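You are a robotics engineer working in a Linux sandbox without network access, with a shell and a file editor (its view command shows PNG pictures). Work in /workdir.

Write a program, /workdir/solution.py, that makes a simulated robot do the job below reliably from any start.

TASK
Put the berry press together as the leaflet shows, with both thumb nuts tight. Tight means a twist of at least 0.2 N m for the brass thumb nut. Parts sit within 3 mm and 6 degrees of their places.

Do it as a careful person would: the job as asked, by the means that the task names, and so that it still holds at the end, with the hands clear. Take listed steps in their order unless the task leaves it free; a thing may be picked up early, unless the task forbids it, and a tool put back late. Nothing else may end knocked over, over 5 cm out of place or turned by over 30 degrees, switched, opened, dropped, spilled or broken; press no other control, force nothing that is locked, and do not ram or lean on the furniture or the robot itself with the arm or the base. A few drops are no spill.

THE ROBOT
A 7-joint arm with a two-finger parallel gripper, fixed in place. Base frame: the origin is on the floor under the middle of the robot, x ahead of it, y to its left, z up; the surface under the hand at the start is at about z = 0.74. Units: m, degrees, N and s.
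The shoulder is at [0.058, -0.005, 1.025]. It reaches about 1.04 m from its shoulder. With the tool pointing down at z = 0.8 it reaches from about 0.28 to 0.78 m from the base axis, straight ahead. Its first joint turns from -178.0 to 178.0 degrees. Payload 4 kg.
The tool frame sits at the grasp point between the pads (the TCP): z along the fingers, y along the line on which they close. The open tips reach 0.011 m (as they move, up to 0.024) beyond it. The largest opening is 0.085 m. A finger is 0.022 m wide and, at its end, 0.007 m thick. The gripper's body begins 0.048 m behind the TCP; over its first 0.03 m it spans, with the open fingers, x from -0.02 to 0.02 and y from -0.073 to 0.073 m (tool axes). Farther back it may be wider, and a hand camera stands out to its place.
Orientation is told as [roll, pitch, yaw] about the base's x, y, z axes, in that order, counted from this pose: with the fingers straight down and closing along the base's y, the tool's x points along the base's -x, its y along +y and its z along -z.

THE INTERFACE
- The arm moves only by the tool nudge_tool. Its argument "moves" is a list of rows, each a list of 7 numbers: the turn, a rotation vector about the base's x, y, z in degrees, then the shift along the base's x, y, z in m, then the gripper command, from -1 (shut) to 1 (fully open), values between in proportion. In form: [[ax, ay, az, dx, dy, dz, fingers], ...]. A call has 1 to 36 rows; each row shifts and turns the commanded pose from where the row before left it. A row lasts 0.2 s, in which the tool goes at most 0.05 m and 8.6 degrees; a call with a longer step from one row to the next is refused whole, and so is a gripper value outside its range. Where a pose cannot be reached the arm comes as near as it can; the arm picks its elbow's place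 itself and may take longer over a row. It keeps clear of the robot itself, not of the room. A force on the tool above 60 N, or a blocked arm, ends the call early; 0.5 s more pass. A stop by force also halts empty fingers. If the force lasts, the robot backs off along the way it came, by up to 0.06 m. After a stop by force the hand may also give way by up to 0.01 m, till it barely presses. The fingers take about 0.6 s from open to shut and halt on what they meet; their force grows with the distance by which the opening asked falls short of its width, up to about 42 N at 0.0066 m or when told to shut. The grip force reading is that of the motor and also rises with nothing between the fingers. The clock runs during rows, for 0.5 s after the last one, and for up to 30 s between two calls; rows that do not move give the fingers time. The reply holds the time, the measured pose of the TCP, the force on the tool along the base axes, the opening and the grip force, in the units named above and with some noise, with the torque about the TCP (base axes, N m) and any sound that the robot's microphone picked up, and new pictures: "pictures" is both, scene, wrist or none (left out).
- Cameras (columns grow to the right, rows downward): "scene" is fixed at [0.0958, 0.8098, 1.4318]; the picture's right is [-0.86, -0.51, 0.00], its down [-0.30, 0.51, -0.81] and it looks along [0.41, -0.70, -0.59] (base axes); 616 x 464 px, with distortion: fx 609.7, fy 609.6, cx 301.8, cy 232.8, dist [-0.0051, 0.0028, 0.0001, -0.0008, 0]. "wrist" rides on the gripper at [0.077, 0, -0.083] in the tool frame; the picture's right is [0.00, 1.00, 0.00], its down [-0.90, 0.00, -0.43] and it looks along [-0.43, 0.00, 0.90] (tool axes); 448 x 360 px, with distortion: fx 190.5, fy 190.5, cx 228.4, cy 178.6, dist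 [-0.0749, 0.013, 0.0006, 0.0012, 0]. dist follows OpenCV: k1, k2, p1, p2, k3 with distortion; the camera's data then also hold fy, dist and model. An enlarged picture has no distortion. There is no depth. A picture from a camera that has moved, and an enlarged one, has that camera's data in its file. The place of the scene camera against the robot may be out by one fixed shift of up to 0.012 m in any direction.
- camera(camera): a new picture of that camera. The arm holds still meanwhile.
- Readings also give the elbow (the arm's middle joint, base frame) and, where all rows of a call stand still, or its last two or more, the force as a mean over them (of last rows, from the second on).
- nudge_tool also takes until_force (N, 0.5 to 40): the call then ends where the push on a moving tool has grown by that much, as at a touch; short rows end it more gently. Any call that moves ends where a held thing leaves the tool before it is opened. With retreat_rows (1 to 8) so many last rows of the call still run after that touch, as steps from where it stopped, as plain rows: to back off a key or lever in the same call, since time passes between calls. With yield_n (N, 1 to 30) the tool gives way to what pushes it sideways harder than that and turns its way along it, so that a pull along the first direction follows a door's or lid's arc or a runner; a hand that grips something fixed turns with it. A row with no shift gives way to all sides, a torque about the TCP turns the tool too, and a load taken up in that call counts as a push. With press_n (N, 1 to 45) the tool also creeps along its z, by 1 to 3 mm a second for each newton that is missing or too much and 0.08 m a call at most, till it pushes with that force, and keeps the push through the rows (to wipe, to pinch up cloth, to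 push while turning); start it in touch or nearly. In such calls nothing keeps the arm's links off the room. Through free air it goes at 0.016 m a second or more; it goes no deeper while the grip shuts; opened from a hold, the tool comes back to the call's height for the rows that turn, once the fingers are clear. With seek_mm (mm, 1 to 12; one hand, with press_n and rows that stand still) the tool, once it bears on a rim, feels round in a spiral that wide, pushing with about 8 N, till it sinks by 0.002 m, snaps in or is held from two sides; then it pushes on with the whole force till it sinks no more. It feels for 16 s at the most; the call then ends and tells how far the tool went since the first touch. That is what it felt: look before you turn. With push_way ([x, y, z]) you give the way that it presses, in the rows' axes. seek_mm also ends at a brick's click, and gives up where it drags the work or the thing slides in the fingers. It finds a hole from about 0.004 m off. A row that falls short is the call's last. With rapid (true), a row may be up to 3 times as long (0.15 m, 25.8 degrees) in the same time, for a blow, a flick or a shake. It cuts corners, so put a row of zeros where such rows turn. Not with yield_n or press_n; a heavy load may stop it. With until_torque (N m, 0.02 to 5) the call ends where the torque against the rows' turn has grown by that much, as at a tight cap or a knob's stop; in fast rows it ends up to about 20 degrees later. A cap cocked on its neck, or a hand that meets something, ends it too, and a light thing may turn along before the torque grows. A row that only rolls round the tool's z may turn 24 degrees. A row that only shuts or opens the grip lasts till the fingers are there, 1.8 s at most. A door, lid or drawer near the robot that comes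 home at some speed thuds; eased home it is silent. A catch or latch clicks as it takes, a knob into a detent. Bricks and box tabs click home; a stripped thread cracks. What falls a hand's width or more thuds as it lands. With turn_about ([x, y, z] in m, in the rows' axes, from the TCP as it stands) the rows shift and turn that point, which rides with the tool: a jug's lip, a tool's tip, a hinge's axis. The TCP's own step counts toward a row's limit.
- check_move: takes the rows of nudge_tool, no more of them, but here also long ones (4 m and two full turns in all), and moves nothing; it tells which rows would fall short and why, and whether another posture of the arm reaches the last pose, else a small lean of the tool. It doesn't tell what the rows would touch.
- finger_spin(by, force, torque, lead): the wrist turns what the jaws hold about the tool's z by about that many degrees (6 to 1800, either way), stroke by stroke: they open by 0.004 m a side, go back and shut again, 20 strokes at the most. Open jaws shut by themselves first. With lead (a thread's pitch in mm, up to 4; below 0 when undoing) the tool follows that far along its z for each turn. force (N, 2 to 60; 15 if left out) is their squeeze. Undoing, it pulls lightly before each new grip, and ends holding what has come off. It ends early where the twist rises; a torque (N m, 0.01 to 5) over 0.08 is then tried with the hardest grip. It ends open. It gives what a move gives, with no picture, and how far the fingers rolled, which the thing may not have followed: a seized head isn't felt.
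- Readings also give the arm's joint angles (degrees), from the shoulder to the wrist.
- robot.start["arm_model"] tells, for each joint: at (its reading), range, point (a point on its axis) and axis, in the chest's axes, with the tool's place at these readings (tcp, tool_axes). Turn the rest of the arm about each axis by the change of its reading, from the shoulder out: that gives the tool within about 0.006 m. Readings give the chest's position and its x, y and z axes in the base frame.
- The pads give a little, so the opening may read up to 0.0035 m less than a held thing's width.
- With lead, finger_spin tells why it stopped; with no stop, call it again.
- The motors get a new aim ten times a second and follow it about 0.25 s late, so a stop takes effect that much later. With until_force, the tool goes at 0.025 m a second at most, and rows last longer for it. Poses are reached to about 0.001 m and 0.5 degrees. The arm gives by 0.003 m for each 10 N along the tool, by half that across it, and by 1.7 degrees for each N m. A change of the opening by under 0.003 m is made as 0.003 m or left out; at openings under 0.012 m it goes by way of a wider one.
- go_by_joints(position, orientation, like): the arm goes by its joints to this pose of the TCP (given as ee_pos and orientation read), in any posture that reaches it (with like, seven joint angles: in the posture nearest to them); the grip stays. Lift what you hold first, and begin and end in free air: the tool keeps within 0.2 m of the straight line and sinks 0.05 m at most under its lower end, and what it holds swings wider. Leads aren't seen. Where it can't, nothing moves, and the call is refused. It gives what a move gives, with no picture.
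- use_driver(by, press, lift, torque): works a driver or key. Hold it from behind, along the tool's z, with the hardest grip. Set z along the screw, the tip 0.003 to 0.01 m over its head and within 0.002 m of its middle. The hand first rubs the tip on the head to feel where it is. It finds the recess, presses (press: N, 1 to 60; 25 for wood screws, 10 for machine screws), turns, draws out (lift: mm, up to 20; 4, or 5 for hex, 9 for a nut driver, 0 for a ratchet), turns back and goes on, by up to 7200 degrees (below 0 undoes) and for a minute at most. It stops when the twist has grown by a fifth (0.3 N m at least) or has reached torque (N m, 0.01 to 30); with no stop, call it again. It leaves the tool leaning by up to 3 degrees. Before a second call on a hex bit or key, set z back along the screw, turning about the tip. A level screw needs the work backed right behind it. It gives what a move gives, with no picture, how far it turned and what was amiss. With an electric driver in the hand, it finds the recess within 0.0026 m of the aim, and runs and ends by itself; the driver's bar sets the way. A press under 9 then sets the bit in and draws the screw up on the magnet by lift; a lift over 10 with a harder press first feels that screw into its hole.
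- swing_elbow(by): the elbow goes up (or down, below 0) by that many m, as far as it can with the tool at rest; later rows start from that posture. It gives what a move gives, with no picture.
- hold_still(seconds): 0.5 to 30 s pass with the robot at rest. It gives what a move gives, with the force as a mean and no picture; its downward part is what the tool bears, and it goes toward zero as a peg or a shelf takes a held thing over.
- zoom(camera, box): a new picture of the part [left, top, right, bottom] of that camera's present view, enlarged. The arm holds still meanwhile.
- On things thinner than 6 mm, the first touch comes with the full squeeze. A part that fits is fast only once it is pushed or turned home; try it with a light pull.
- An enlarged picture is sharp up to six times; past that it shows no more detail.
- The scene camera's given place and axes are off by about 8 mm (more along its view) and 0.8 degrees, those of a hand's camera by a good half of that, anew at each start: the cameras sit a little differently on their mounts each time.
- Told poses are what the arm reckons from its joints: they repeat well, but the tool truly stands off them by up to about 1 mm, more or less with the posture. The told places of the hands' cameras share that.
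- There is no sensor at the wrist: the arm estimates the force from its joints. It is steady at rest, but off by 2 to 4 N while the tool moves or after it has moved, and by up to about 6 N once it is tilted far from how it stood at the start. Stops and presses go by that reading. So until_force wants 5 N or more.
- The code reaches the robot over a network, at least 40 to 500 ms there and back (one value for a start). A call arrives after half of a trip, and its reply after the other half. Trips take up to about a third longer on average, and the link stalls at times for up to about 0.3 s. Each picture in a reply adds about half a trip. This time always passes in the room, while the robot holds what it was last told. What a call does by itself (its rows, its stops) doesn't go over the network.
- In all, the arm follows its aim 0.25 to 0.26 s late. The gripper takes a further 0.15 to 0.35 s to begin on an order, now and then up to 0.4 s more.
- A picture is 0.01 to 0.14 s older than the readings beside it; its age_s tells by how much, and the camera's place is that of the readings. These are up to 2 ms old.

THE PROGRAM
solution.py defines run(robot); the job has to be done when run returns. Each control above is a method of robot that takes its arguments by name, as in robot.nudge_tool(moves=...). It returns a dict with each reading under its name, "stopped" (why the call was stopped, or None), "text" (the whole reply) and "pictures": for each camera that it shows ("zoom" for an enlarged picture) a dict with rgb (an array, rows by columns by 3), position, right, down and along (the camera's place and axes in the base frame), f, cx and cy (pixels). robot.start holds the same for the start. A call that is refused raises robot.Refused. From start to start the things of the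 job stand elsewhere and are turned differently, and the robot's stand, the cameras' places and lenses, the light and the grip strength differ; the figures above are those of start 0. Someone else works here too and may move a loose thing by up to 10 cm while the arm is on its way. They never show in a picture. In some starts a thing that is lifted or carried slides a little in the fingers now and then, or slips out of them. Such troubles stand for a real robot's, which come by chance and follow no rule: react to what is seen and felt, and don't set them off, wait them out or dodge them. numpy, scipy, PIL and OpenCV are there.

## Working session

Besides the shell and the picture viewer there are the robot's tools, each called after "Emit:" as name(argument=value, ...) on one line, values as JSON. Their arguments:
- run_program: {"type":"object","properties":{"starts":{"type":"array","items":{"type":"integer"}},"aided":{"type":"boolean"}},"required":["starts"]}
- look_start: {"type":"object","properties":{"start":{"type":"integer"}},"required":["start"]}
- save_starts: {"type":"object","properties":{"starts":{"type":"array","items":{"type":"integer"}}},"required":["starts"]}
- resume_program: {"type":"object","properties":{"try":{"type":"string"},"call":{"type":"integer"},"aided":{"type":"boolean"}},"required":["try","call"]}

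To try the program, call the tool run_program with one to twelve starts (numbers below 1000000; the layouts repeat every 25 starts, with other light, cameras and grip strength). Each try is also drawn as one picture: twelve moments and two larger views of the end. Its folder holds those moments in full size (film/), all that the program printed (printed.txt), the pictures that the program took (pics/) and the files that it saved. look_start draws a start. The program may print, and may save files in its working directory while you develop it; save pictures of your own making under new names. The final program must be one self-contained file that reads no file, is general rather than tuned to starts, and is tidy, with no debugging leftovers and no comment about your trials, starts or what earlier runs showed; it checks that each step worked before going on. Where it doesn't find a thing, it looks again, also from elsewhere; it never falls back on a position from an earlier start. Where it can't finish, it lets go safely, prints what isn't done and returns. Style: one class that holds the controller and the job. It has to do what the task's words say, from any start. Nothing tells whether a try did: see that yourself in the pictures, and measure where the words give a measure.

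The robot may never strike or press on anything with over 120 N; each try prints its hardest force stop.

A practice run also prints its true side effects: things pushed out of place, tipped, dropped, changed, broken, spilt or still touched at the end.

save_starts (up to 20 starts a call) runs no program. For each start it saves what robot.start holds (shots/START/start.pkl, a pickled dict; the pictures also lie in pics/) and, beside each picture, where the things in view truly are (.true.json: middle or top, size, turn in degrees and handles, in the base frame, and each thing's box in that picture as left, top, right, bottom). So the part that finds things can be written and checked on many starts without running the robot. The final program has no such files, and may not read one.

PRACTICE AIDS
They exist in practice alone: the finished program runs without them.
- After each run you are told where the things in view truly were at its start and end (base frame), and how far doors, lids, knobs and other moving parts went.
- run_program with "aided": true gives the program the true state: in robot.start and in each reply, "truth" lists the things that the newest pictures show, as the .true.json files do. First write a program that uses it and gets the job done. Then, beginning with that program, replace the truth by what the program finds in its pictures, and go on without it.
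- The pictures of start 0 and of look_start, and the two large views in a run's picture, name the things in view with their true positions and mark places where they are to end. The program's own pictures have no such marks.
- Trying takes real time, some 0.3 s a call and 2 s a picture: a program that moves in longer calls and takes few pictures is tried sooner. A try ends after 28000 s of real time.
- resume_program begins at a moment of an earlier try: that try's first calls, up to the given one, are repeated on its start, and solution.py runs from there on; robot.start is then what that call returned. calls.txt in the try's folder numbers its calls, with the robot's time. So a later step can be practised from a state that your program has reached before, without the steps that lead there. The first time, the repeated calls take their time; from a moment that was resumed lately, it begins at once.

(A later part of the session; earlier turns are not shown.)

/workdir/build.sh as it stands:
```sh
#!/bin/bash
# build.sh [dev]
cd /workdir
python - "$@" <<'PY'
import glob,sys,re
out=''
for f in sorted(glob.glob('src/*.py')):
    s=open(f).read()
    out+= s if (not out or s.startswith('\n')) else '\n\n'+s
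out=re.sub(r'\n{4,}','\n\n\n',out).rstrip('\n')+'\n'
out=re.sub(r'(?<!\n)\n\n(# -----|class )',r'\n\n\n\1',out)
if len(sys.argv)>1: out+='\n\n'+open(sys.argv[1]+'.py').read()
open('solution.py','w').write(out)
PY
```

View /tmp/m.png

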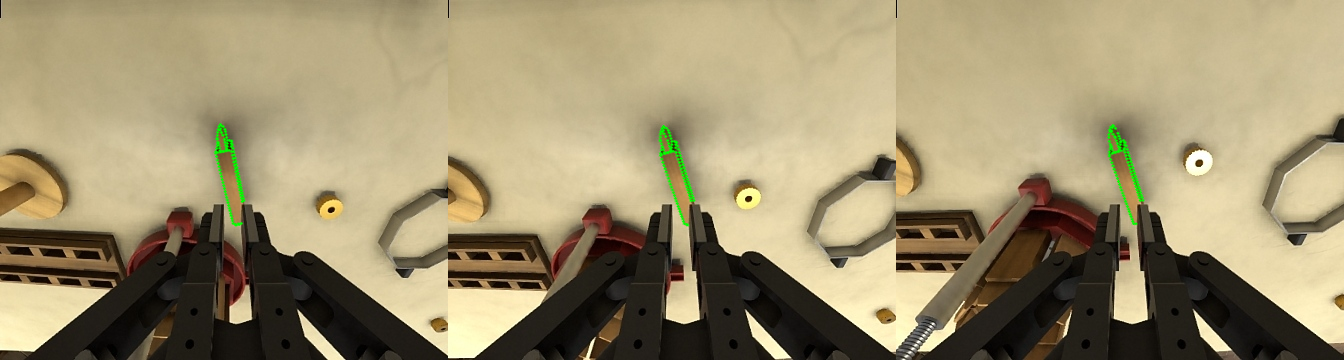

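```bash
cd /workdir && ls && ./build.sh && wc -l solution.py src/*
```

```text
an1041.py
an1041b.py
an1142.py
an1142b.py
an17.py
an17b.py
an2307.py
an3106.py
an3106b.py
an327.py
an4514.py
anroute.py
build.sh
cal0.py
cal1.py
covbar.py
d4.npy
dbg.py
dev.py
drop.py
dsum.sh
e1.py
e2.py
e3.py
e4.py
e5.py
e6.py
e7.py
e8.py
e9.py
ed.py
exp.py
final_v1.py
final_v2.py
final_v3.py
final_v4.py
flip0.py
flip1.py
flip2.py
log.txt
m2.py
meas.py
mkexp.py
mont.py
obs.pkl
pics
rp.py
runs
setb.py
shots
showlog.py
sim.py
sim2.py
sim3.py
sim4.py
solution.py
src
src_v022
src_v028
src_v3
src_v4
src_v4a
start0
survnut.py
t1.py
t10.py
t11.py
t2.py
t3.py
t4.py
t5.py
t6.py
t7.py
t8.py
t9.py
tru.py
updown.py
updown2.py
v
why.py
xlib.py
  1735 solution.py
   245 src/a_geom.py
   113 src/b_parts.py
   141 src/b_zkinds.py
   202 src/c_vision.py
   182 src/d_search.py
   241 src/e_arm.py
   111 src/f_survey.py
   148 src/g_plan.py
   346 src/h_job.py
  3464 total
```

```bash
cd /workdir && grep -n "def \|^class " solution.py
```

```text
40:def rot(vector):
45:def rotvec(matrix):
49:def pose(position=(0, 0, 0), axes=None):
57:def shift(x=0.0, y=0.0, z=0.0):
61:def turn(x=0.0, y=0.0, z=0.0):
66:def inverse(frame):
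70:def apply(frame, points):
74:def nudged(frame, step):
79:def between(a, b, part):
85:def heading(vector):
90:def wrap(angle, period=360.0):
95:def lean(frame):
100:def levelled(frame, height):
105:def apart(a, b):
111:def unit(vectors):
117:def ring(radius, sides=24, phase=0.5):
123:def octagon(apothem):
127:def rectangle(length, width):
131:def prism(outline, low, high, top=None, at=None, drawn="bst"):
151:def marking(outline, height, at=None, closed=True):
160:def moved(part, frame):
170:def skin(solid):
174:    def sweep(a, b):
184:def shape(parts):
198:def hidden(eye, points, body, frame, margin=0.15 * MM):
215:def distance_to(points, body, frame):
222:def surface(body, frame):
229:def clearance(body, frame, points, most=0.03):
236:def lowest(body, frame):
241:def girth(body, frame):
252:def tip_length(opening):
258:def hand_shape(millimetres, whole=True):
278:def hand(opening):
287:def pan_shape():
304:def stave_shape():
310:def hoop_shape():
324:def plunger_shape():
329:def crossbar_shape():
339:def nut_shape():
345:def stand_shape():
353:def leaflet_shape():
362:def lattice(xs, ys, zs):
367:def circle(radius, count, height):
372:def on_leaflet(*spots):
377:def site(at, across, width, sideways, heights, cost=0.0, tipped=0):
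387:def make_kind(name, body, period, materials, probes, lying=(), leaning=(), overturned=(), raised=(), flips=(),
397:    def resting(attitudes, heights):
469:def grips_of(kind):
498:def lean_cost(angle):
505:def make_view(picture):
515:def distort(view, xy):
524:def project(view, points, frame=None):
532:def unproject(view, pixels, height):
542:def within(view, pixels, border=2.0):
549:def sample(image, pixels, outside=0):
557:def edge_strength(view, pixels, normals):
568:def outline(view, body, frame, others=(), spacing=4.0):
594:def find_edges(line, reach):
612:def match(line, offset, width):
619:def across(line, frame, camera=None):
624:def spread(x, y, z, about_x, about_y, about_z):
629:def best_guesses(edges, slopes, reach):
642:def fit(views, body, frame, doubt, others=(), about=None):
682:def calibrate(views, body, frame):
692:    def placed(state):
695:    def misfit(state):
708:def silhouette(view, body, frame, grow):
722:def relative_colour(view, clear):
740:def ramp(values, none, full):
745:def read_colours(view):
764:def account_for(views, thing):
772:def support(views, kind, frame):
782:def candidates(views, kind, stances, centre):
789:    def layer(name, level):
820:def make_thing(kind, frame):
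824:def overlaps(thing, others):
830:def refit(views, thing, others, loose=0.0, scale=1.0):
839:def polish(views, thing, others, loose=0.0):
851:def lookalikes(thing, thorough=False):
863:def find(views, kind, count, known, centre, awkward=False):
890:class BerryPress:
893:    def __init__(self, robot):
916:    def note(self, reply):
924:    def wrist(self, tool):
928:    def overreach(self, tool):
932:    def posture(self, tool):
943:    def reachable(self, tool):
950:    def arm_clears(self, tool, points):
958:    def drawn_in(self, tool):
965:    def polar(self, tool):
974:    def from_polar(self, azimuth, radius, height, twist=0.0, leftward=0.0, inward=0.0):
979:    def eased(self, way, height, most_bend):
987:    def move(self, *goals, speed=0.2, still=0, **options):
1012:    def correct(self, *goals, **options):
1017:    def jump(self, goal):
1024:    def grip(self, opening):
1029:    def fly(self, goal):
1038:    def route(self, goal, most_bend):
1053:        def at(way, height):
1056:        def blocked(tool):
1061:        def least_height(way):
1081:    def corrected(self, frame):
1085:    def look(self, points=None):
1100:    def overview(self, azimuths):
1113:    def calibrate_camera(self, views):
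1134:    def survey(self, offset):
1153:    def find_press(self, views, centre):
1166:    def find_things(self, views, centre):
1168:        def missing(kind):
1185:    def view_press(self):
1194:    def search_seats(self, kind):
1206:    def check_table(self, apart_from):
1215:    def sight_press(self, view, others):
1225:    def sight_load(self, view):
1238:    def obstacles(self, apart_from=None):
1245:    def twist_cost(self, tools):
1249:    def standoff(self, body, hold):
1254:    def hand_fits(self, opening, tools, points, margin):
1259:    def can_take(self, thing, grip, gap, points):
1269:    def can_leave(self, kind, hold, width, goal, points, seating, margin=2 * MM):
1284:    def best_goal(self, kind, hold, width, goals, points, seating, margin=2 * MM):
1294:    def plan(self, things, goals, seating):
1322:    def plan_parking(self, things):
1331:    def plan_slide(self, thing):
1346:        def cost(way):
1360:    def free_places(self, thing, stances):
1362:        def leaning(frame):
1366:        def cramped(frame):
1393:    def take(self, plan):
1429:    def holding_at(self, frame, height=0.0):
1433:    def let_go(self):
1442:    def set_down(self, goal):
1455:    def slide(self, plan):
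1466:    def rearrange(self, things):
1486:    def put_aside(self):
1504:    def sight_seat(self, seat):
1514:    def insert(self, seat):
1518:        def over(height):
1521:        def short():
1545:    def spin(self, by, torque):
1551:    def tighten(self, nut):
1553:        def around(height):
1568:    def sight_seated(self, thing):
1577:    def sits_in(self, seat, thing, height=0.0):
1585:    def mark(self, seat, filled):
1596:    def check_hoop(self):
1605:    def finish(self, seat, thing):
1617:    def draw_pan_near(self):
1619:        def excess(frame):
1662:    def next_seat(self):
1664:        def rank(seat):
1671:    def step(self):
1697:    def clear_off(self):
1707:    def assemble(self):
1734:def run(robot):
```

```bash
cd /workdir && sed -n 1,40p solution.py && sed -n 886,1300p solution.py
```

```text
"""Puts the berry press together: eight staves, the hoop, the plunger, the crossbar and two thumb nuts.

Every part has a simple solid model. Parts are found by their colours in pictures of the wrist camera
and measured by fitting the model's outline to the edges there. The same models serve to choose grips
and ways that touch nothing else. Lengths are in m and angles in degrees, unless said otherwise.
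"""

import functools
import itertools
from types import SimpleNamespace as Record

import cv2
import numpy as np
from scipy.optimize import least_squares
from scipy.spatial import cKDTree
from scipy.spatial.transform import Rotation

MM = 0.001
UP = np.array([0.0, 0.0, 1.0])
TOOL_DOWN = np.diag([-1.0, 1.0, -1.0])

TABLE_HEIGHT = 0.74
TABLE_DOUBT = 0.001
FULL_OPENING = 0.085
RELEASE_GAP = 0.004             # between each finger and a thing that is let go
SLIDE_OPENING = 0.012           # of the fingers when their tips press on a thing to slide it
REACH_RESERVE = 0.005           # kept from the stretched arm's length
ARM_ROOM = 0.07                 # kept round the forearm's middle line
ROLLS = (0, -8, 8, -15, 15)     # leans across the closing line that the pads can square up
CELL = 0.003                    # of the grid on which things are sought
ROD = 0.092                     # from the pan's middle to each tie rod
NUT_LEAD = 1.25                 # mm a turn
TIGHT = 0.215                   # N m that a nut must bear
MOST_STEPS = 80
MOST_SETBACKS = 8               # while no further part is fitted


# ---------------------------------------------------------------- poses (4 x 4 matrices)

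def rot(vector):
        account_for(views, thing)
    return found


class BerryPress:
    """Drives the arm and puts the press together. A step that goes wrong raises RuntimeError."""

    def __init__(self, robot):
        self.robot = robot
        model = robot.start["arm_model"]
        points = np.array(model["point"])
        self.shoulder = np.array(robot.start["chest position"]) + [*points[0, :2], points[1, 2]]
        self.links = np.linalg.norm(np.diff([points[1], points[3], points[5], model["tcp"]], axis=0), axis=1)
        self.note(robot.start)
        self.aim = self.tool
        self.opening = FULL_OPENING
        self.wrist_camera = make_view(robot.start["pictures"]["wrist"])
        scene = make_view(robot.start["pictures"]["scene"])
        self.azimuth = heading(unproject(scene, scene.centre, TABLE_HEIGHT) - self.shoulder)
        self.lens_error = None
        self.table = TABLE_HEIGHT
        self.table_top = None
        self.press = None
        self.things = []
        self.load = None
        self.places_used, self.grips_tried = [], []
        self.seats = [Record(kind=kind, frame=frame, filled=False) for kind in PARTS for frame in kind.seats]

    # ------------------------------------------------------------ the arm

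    def note(self, reply):
        """Keeps the readings of a reply."""
        self.reply = reply
        self.tool = pose(reply["ee_pos"], Rotation.from_euler(
            "xyz", reply["orientation"], degrees=True).as_matrix() @ TOOL_DOWN)
        self.width = reply["grip_width"]
        return reply

    def wrist(self, tool):
        """The wrist's centre as seen from the shoulder."""
        return tool[:3, 3] - self.links[2] * tool[:3, 2] - self.shoulder

    def overreach(self, tool):
        """By how much a pose lies too far from the shoulder."""
        return np.linalg.norm(self.wrist(tool)) - (self.links[0] + self.links[1] - REACH_RESERVE)

    def posture(self, tool):
        """The joint angles for a tool pose with the elbow up."""
        wrist, (upper, fore, _) = self.wrist(tool), self.links
        span = np.linalg.norm(wrist)
        bend = np.arccos(np.clip((span ** 2 - upper ** 2 - fore ** 2) / (2 * upper * fore), -1, 1))
        slope = np.arccos(wrist[2] / span) - np.arctan2(fore * np.sin(bend), upper + fore * np.cos(bend))
        swing = np.arctan2(wrist[1], wrist[0])
        axes = (rot([0, 0, swing]) @ rot([0, slope + bend, 0])).T @ tool[:3, :3]
        return np.degrees([swing, slope, 0, bend, -np.arctan2(axes[1, 2], axes[0, 2]),
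                           np.arccos(np.clip(axes[2, 2], -1, 1)), np.arctan2(axes[2, 1], axes[2, 0])])

    def reachable(self, tool):
        """Whether the arm can take a pose with some room left in each joint."""
        if self.overreach(tool) > 1e-6:
            return False
        joints = self.posture(tool)
        return joints[3] < 138 and abs(joints[4]) < 100 and 12 < joints[5] < 112 and abs(joints[6]) < 162

    def arm_clears(self, tool, points):
        """Whether wrist and forearm pass over the points, even if the elbow swings out to the side."""
        wrist, points = self.wrist(tool), points - self.shoulder
        points = points[points[:, 2] > min(wrist[2], 0) - ARM_ROOM]
        along = np.clip(points[:, :2] @ wrist[:2] / (wrist[:2] @ wrist[:2]), 0, 1)
        x, y, z = (points - along[:, None] * wrist).T
        return not ((np.hypot(x, y) < ARM_ROOM + 0.3 * (1 - along)) & (z > -ARM_ROOM)).any()

    def drawn_in(self, tool):
        """The pose, brought towards the robot as far as it lies out of reach."""
        wrist = self.wrist(tool)
        limit = self.links[0] + self.links[1] - REACH_RESERVE
        excess = np.hypot(*wrist[:2]) - np.sqrt(max(limit ** 2 - wrist[2] ** 2, 0))
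        return shift(*(-max(excess, 0) * unit(wrist[:2]))) @ tool

    def polar(self, tool):
        """A pose as azimuth, radius, height, the hand's twist and its lean to the left and inwards."""
        offset = tool[:3, 3] - self.shoulder
        axes = turn(z=-heading(offset))[:3, :3] @ tool[:3, :3]
        tilt = unit(np.cross(-UP, axes[:, 2])) * (180 - lean(tool))
        last_joint = self.posture(tool)[6]
        twist = last_joint + wrap(heading(turn(*-tilt)[:3, :3] @ axes[:, 0]) - last_joint)
        return np.array([heading(offset), np.hypot(*offset[:2]), tool[2, 3], twist, *tilt[:2]])

    def from_polar(self, azimuth, radius, height, twist=0.0, leftward=0.0, inward=0.0):
        """The pose for these; with no twist the camera is on the far side of the hand."""
        return (shift(*self.shoulder[:2], height) @ turn(z=azimuth) @ shift(radius)
                @ turn(leftward, inward) @ turn(z=180 + twist) @ pose(axes=TOOL_DOWN))

    def eased(self, way, height, most_bend):
        """A polar pose taken to this height, leaning less where the wrist would bend too far."""
        for part in np.arange(1, 0, -0.06):
            tool = self.drawn_in(self.from_polar(*way[:2], height, way[3], *part * way[4:]))
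            if self.posture(tool)[5] < most_bend:
                break
        return tool

    def move(self, *goals, speed=0.2, still=0, **options):
        """Straight lines through the goals. Returns whether an until_ option or the arm's reach ended it early."""
        fingers = 2 * self.opening / FULL_OPENING - 1
        rows = []
        for goal in goals:
            distance, angle = apart(self.aim, goal)
            count = int(max(1, np.ceil(distance / (0.2 * speed)), np.ceil(angle / 8.4)))
            step = np.r_[np.degrees(rotvec(goal[:3, :3] @ self.aim[:3, :3].T)), goal[:3, 3] - self.aim[:3, 3]]
            rows += [[*(step / count).tolist(), fingers]] * count
            self.aim = goal
        rows += [[0.0] * 6 + [fingers]] * still
        for first in range(0, len(rows), 36):
            reply = self.note(self.robot.nudge_tool(moves=rows[first:first + 36], **options))
            ended = bool(reply["stopped"]) or "out of reach" in reply["text"]
            if ended:
                self.aim = self.tool
            if self.load and self.width < self.load.width / 2:
                name, self.load = self.load.kind.name, None
                raise RuntimeError(f"the {name} slipped out of the fingers")
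            if reply["stopped"] and not options:
                raise RuntimeError(f"the arm was stopped: {reply['stopped']}")
            if ended:
                return True
        return False

    def correct(self, *goals, **options):
        """Moves by what the measured pose lacks, which takes out the arm's steady error."""
        self.aim = self.tool
        return self.move(*goals, **options)

    def jump(self, goal):
        """Goes by the joints, ending with the elbow up."""
        angles = Rotation.from_matrix(goal[:3, :3] @ TOOL_DOWN).as_euler("xyz", degrees=True)
        self.note(self.robot.go_by_joints(position=goal[:3, 3].tolist(), orientation=angles.tolist(),
                                          like=self.posture(goal).tolist()))
        self.aim = self.tool if self.reply["stopped"] else goal

    def grip(self, opening):
        """Sets the fingers; 0 holds with the full force."""
        self.opening = float(np.clip(opening, 0, FULL_OPENING))
        self.move(still=1)

    def fly(self, goal):
        """Goes to the goal, with the wrist less bent on the way if the arm falls short."""
        for most_bend in (110, 103, 96):
            self.move(*self.route(goal, most_bend), speed=0.16 if self.load else 0.24, still=1)
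            distance, angle = apart(self.tool, goal)
            if distance < 0.01 and angle < 5:
                return
        raise RuntimeError("the arm does not get where it should")

    def route(self, goal, most_bend):
        """A way round the base and never under anything: low for a load, high for an empty hand."""
        points = self.obstacles()
        start, end = self.polar(self.aim), self.polar(goal)
        last_joint = self.reply["joint angles"][6]
        start[3] = last_joint + wrap(start[3] - last_joint)
        distance = apart(self.aim, goal)[0]
        stride = 0.027 if self.load else 0.042
        floor = min(start[2], end[2]) if self.load or distance < 0.05 else self.table + 0.22
        if self.load:  # it may swivel in the fingers, so its far end gets more room
            length = np.linalg.norm(apply(self.load.frame, self.load.body.corners), axis=1).max()
            bodies = [(hand(self.width), np.eye(4), 0.015), (self.load.body, self.load.frame, 0.013 + 0.1 * length)]
        else:
            bodies = [(hand(opening), np.eye(4), 0.022) for opening in (self.width, self.opening)]

        def at(way, height):
            return self.eased(way, height, most_bend)

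        def blocked(tool):
            return not self.arm_clears(tool, points) or any(
                lowest(body, tool @ frame) < self.table + 0.012 or clearance(body, tool @ frame, points, 0.04) < margin
                for body, frame, margin in bodies)

        def least_height(way):
            levels = np.arange(floor, max(floor, self.table + 0.41) + MM, 0.012)[::-1]
            return next((level + 0.012 for level in levels if blocked(at(way, level))), floor)

        turning = max(abs(end[0] - start[0] + end[3] - start[3]), np.hypot(*(end - start)[4:]))
        ways = np.linspace(start, end, int(max(distance / stride, turning / 7.5)) + 2)
        heights = np.array([least_height(way) for way in ways])
        heights[[0, -1]] = np.maximum(heights[[0, -1]], [start[2], end[2]])
        heights = np.minimum(np.maximum.accumulate(heights), np.maximum.accumulate(heights[::-1])[::-1])
        path = []
        for k in range(len(ways) - 1):
            height = heights[k:k + 2].max()
            if not path or abs(path[-1][2, 3] - height) > MM:
                corner = at(ways[k], height)
                path += [corner] * (1 + (abs((path or [self.aim])[-1][2, 3] - height) > 0.02))
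            path.append(at(ways[k + 1], height))
        return [*path, path[-1], goal]

    # ------------------------------------------------------------ the camera

    def corrected(self, frame):
        """A told pose of the wrist camera with its mounting error taken out."""
        return frame if self.lens_error is None else nudged(frame, self.lens_error)

    def look(self, points=None):
        """A picture of the wrist camera, enlarged to the points if there are any."""
        if points is None:
            picture = self.robot.camera(camera="wrist")["pictures"]["wrist"]
        else:
            size = np.array(self.wrist_camera.rgb.shape[1::-1])
            pixels = np.clip(project(self.wrist_camera, points, self.corrected(self.tool @ LENS)), 0, size)
            half = size / 2 * np.clip(((np.ptp(pixels, axis=0) + 20) / size).max(), 1 / 5, 1)
            middle = np.clip((pixels.min(0) + pixels.max(0)) / 2, half, size - half)
            box = np.round(np.r_[middle - half, middle + half]).astype(int).tolist()
            picture = self.robot.zoom(camera="wrist", box=box)["pictures"]["zoom"]
        view = make_view(picture)
        view.tool, view.opening, view.frame = self.tool, round(self.width / MM), self.corrected(view.told)
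        return view

    def overview(self, azimuths):
        """Pictures from an outer and an inner arc high over the table."""
        views = []
        for radius, height, inward, order in ((0.69, 0.40, -8, 1), (0.41, 0.36, -30, -1)):
            for azimuth in azimuths[::order]:
                goal = self.from_polar(azimuth, radius, self.table + height, inward=inward) @ shift(*-LENS[:3, 3])
                if views:
                    self.move(goal, speed=0.24, still=1)
                else:
                    self.jump(goal)
                views.append(read_colours(self.look()))
        return views

    def calibrate_camera(self, views):
        """Learns how the wrist camera sits on its mount from pictures of the pan from many sides."""
        centre = self.press.frame[:3, 3]
        azimuth = heading(centre - self.shoulder)
        self.move(self.from_polar(azimuth, 0.45, self.table + 0.31, -100))
        close = []
        for twist, leftward, inward, offset in (
                (-140, 0, 0, (20, 50, 210)), (-60, 25, -5, (90, -40, 230)), (0, 0, -25, (-10, 0, 230)),
                (60, -25, -5, (90, 50, 230)), (140, 0, 0, (50, -50, 210))):
            axes = self.from_polar(azimuth, 0, 0, twist, leftward, inward)[:3, :3]
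            self.move(self.drawn_in(pose(centre + 0.038 * UP - axes @ offset * MM, axes)), still=1)
            close.append(self.look(centre + circle(72, 8, 38)))
        found = calibrate(close + views, self.press.body, self.press.frame)
        if found.count < 8 or np.abs(found.wobble).max() > 1.5 * MM:
            raise RuntimeError("the pictures of the pan do not agree")
        self.lens_error, self.press.frame, self.table = found.lens_error, found.frame, found.frame[2, 3]
        for view in views:
            view.frame = self.corrected(view.told)

    # ------------------------------------------------------------ where things are

    def survey(self, offset):
        """Finds everything anew, looking again from other places while something is missing."""
        self.opening = FULL_OPENING
        views = []
        for azimuths in (np.arange(-42, 43, 21), np.arange(-72, 73, 24), np.arange(-60, 61, 24)):
            views += self.overview(self.azimuth + offset + azimuths)
            centre = self.from_polar(self.azimuth, 0.55, self.table)[:3, 3]
            if not self.find_press(views, centre):
                continue
            if self.lens_error is None:
                self.calibrate_camera(views)
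            if self.find_things([read_colours(view) for view in views], np.r_[centre[:2], self.table]):
                break
        if self.lens_error is None:
            raise RuntimeError("the pan was not found")
        if self.table_top is None:
            corners = np.concatenate([apply(thing.frame, thing.body.corners) for thing in self.things])
            self.table_top = cv2.convexHull(corners[:, :2].astype(np.float32))

    def find_press(self, views, centre):
        """Finds the pan with whatever has been fitted to it."""
        before = self.press or make_thing(PAN, shift(*centre))
        frames = candidates(views, PAN, PAN.stances, centre)[:3] + [before.frame]
        frames = [frame if frame[:3, 0] @ before.frame[:3, 0] > 0 else frame @ turn(z=180) for frame in frames]
        best = max((polish(views, Record(kind=PAN, body=before.body, frame=frame), []) for frame in frames),
                   key=lambda found: found.score)
        if best.score < 0.3:
            return False
        self.things = [best] + [thing for thing in self.things if thing is not self.press]
        self.press = best
        return True

    def find_things(self, views, centre):
        """Finds all that is not yet fitted. Returns whether nothing is missing."""
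        def missing(kind):
            return sum(other is kind for other in wanted) - sum(thing.kind is kind for thing in self.things)

        account_for(views, make_thing(PAN, self.press.frame))
        for seat in self.seats:
            if seat.filled:
                account_for(views, make_thing(seat.kind, self.press.frame @ seat.frame))
        self.things = [self.press]
        wanted = [LEAFLET, STAND] + [seat.kind for seat in self.seats if not seat.filled]
        for awkward in (False, False, True):
            if awkward and missing(wanted[2]):
                self.things += self.search_seats(wanted[2])[:missing(wanted[2])]
            for kind in (LEAFLET, STAND, PLUNGER, CROSSBAR, HOOP, STAVE, NUT):
                if missing(kind) and (kind.sites or not awkward):
                    self.things += find(views, kind, missing(kind), self.things, centre, awkward)
        return len(self.things) == len(wanted) + 1

    def view_press(self):
        """Close pictures of the press from two sides."""
        azimuth, radius = self.polar(self.press.frame @ pose(axes=TOOL_DOWN))[:2]
        views = []
        for twist in (-60, 60):
            self.fly(self.drawn_in(self.from_polar(azimuth, radius, self.table + 0.3, twist) @ shift(-0.03)))
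            views.append(self.look(apply(self.press.frame, self.press.body.corners)))
        return views

    def search_seats(self, kind):
        """Things of a kind that sit in or on their seats without having been counted as fitted."""
        views = self.view_press()
        found = []
        for seat in self.seats:
            if seat.kind is kind and not seat.filled:
                frames = [self.press.frame @ seat.frame @ shift(z=part * kind.mouth) for part in (0, 0.5, 1)]
                found.append(max((refit(views, make_thing(kind, frame), self.things, 1.0, scale)
                                  for frame in frames for scale in (0.5, 1.5)), key=lambda seen: seen.score))
        return [seen for seen in sorted(found, key=lambda seen: -seen.score)
                if seen.score > 0.48 and not overlaps(seen, self.things[1:])]

    def check_table(self, apart_from):
        """Makes sure that the things in view are still where they were seen."""
        view = self.look()
        for thing in self.things:
            if thing is not apart_from:
                seen = refit([view], thing, self.things, scale=0.6)
                if seen.shown > 45 and seen.score < 0.22:
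                    raise RuntimeError(f"the {thing.kind.name} is no longer where it was")

    def sight_press(self, view, others):
        """Updates the press's place from a picture."""
        steady, pushed = (fit([view], self.press.body, levelled(self.press.frame, self.table),
                              spread(1.5, 1.5, 0.6, 0.05, 0.05, 0.7) * [scale, scale, 1, 1, 1, scale], others)
                          for scale in (1, 3))
        found = pushed if pushed.score > steady.score + 0.03 else steady
        if found.score < 0.39:
            raise RuntimeError("the pan is no longer where it was")
        self.press.frame = levelled(found.frame, found.frame[2, 3])

    def sight_load(self, view):
        """Updates how the load sits between the pads from a picture."""
        load = self.load
        guesses = [(load.frame, spread(2, 0.4, 1.5, 0.6, 2.5, 0.6)), (load.frame, spread(6, 0.4, 4.5, 0.6, 7.5, 0.6))]
        guesses += [(frame, spread(2, 1, 3, 2.5, 2.5, 1)) for frame in load.unsquared]
        steady, *others = (fit([view], load.body, view.tool @ frame, doubt, self.things, view.tool @ shift(z=0.012))
                           for frame, doubt in guesses)
        found = max([steady] + [other for other in others if other.score > steady.score + 0.01],
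                    key=lambda result: result.score)
        if found.score < 0.4:
            raise RuntimeError(f"the {load.kind.name} cannot be made out in the fingers")
        load.frame, load.unsquared = inverse(view.tool) @ found.frame, []

    def obstacles(self, apart_from=None):
        """Points all over the things on the table."""
        return np.concatenate([np.zeros((0, 3))] + [surface(thing.body, thing.frame)
                                                    for thing in self.things if thing is not apart_from])

    # ------------------------------------------------------------ choosing grips and places

    def twist_cost(self, tools):
        """How unwelcome it is that the last joint is so far from its middle."""
        return (wrap(heading(tools[..., :3, 0]) - heading(tools[..., :3, 3] - self.shoulder)) / 130) ** 2

    def standoff(self, body, hold):
        """The step back along the tool that takes the fingers well off a held thing."""
        local = surface(body, inverse(hold))
        return shift(z=min(local[abs(local[:, 0]) < 0.03, 2].min() - 0.045, -0.05))

    def hand_fits(self, opening, tools, points, margin):
        """Whether hand and arm keep off the table and the points in all these poses."""
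        return all(lowest(hand(opening), tool) > self.table + min(margin, MM) and self.arm_clears(tool, points)
                   and clearance(hand(opening), tool, points, 0.01) > margin for tool in tools)

    def can_take(self, thing, grip, gap, points):
        """Whether the hand gets to a grip with this gap on either side of the thing."""
        tool = thing.frame @ grip.take
        if (not self.reachable(tool) or lowest(hand(grip.width), tool) < self.table + 2 * MM
                or clearance(hand(grip.width + 3 * MM), grip.hold, surface(thing.body, np.eye(4)), MM) < 0):
            return False
        back = self.standoff(thing.body, grip.hold)
        way = [tool @ shift(z=part * back[2, 3]) for part in (0, 0.3, 0.6, 1)]
        return self.reachable(way[-1]) and self.hand_fits(grip.width + 2 * gap, way, points, 0.65 * gap)

    def can_leave(self, kind, hold, width, goal, points, seating, margin=2 * MM):
        """Whether a thing held so can be lowered to the goal and let go there."""
        tool = goal @ hold
        mouth, clear = (kind.mouth, kind.clear) if seating else (0.0, 0.03)
        back = self.standoff(kind.body, hold)
        if not all(map(self.reachable, (tool, shift(z=mouth + 0.006) @ tool, self.drawn_in(shift(z=clear) @ tool),
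                                        self.drawn_in(tool @ back)))):
            return False
        way_out = [tool @ shift(z=part * back[2, 3]) for part in (0, 0.3, 0.6, 1)]
        way_in = [shift(z=height) @ tool for height in np.linspace(0, clear, 7)[1:]]
        bent = [self.drawn_in(step) @ inverse(hold) for step in way_in if self.overreach(step) > 0]
        return (self.hand_fits(width + 2 * RELEASE_GAP, way_out, points, margin)
                and self.hand_fits(width, map(self.drawn_in, way_in), points, margin)
                and all(clearance(kind.body, frame, points) > 0.75 * margin for frame in bent))

    def best_goal(self, kind, hold, width, goals, points, seating, margin=2 * MM):
        """The first of the goals, which come in order of liking, that suits a thing held so."""
        goals = np.array(goals)
        tools = goals @ hold
        for k in np.argsort(self.twist_cost(tools) + (0 if seating else np.linspace(0, 2, len(goals)))):
            if (180 - lean(tools[k]) < 62 and lowest(hand(width), tools[k]) > self.table + min(margin, MM)
                    and self.can_leave(kind, hold, width, goals[k], points, seating, margin)):
                return goals[k]
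        return None

    def plan(self, things, goals, seating):
        """The easiest way to take one of the things to one of the goals, or None."""
        kind = things[0].kind
        grips = grips_of(kind)
        at_goal = np.degrees(np.arccos(np.clip(-np.array(goals)[:, 2, :3] @ grips.holds[:, :3, 2].T, -1, 1))).min(0)
        suits = grips.firm & (at_goal < kind.steepest) if seating else at_goal < 61
        failures = sum((abs(grips.takes - tried) < [0.3, 0.3, 0.3, 0.012]).all((-2, -1)) for tried in self.grips_tried)
```

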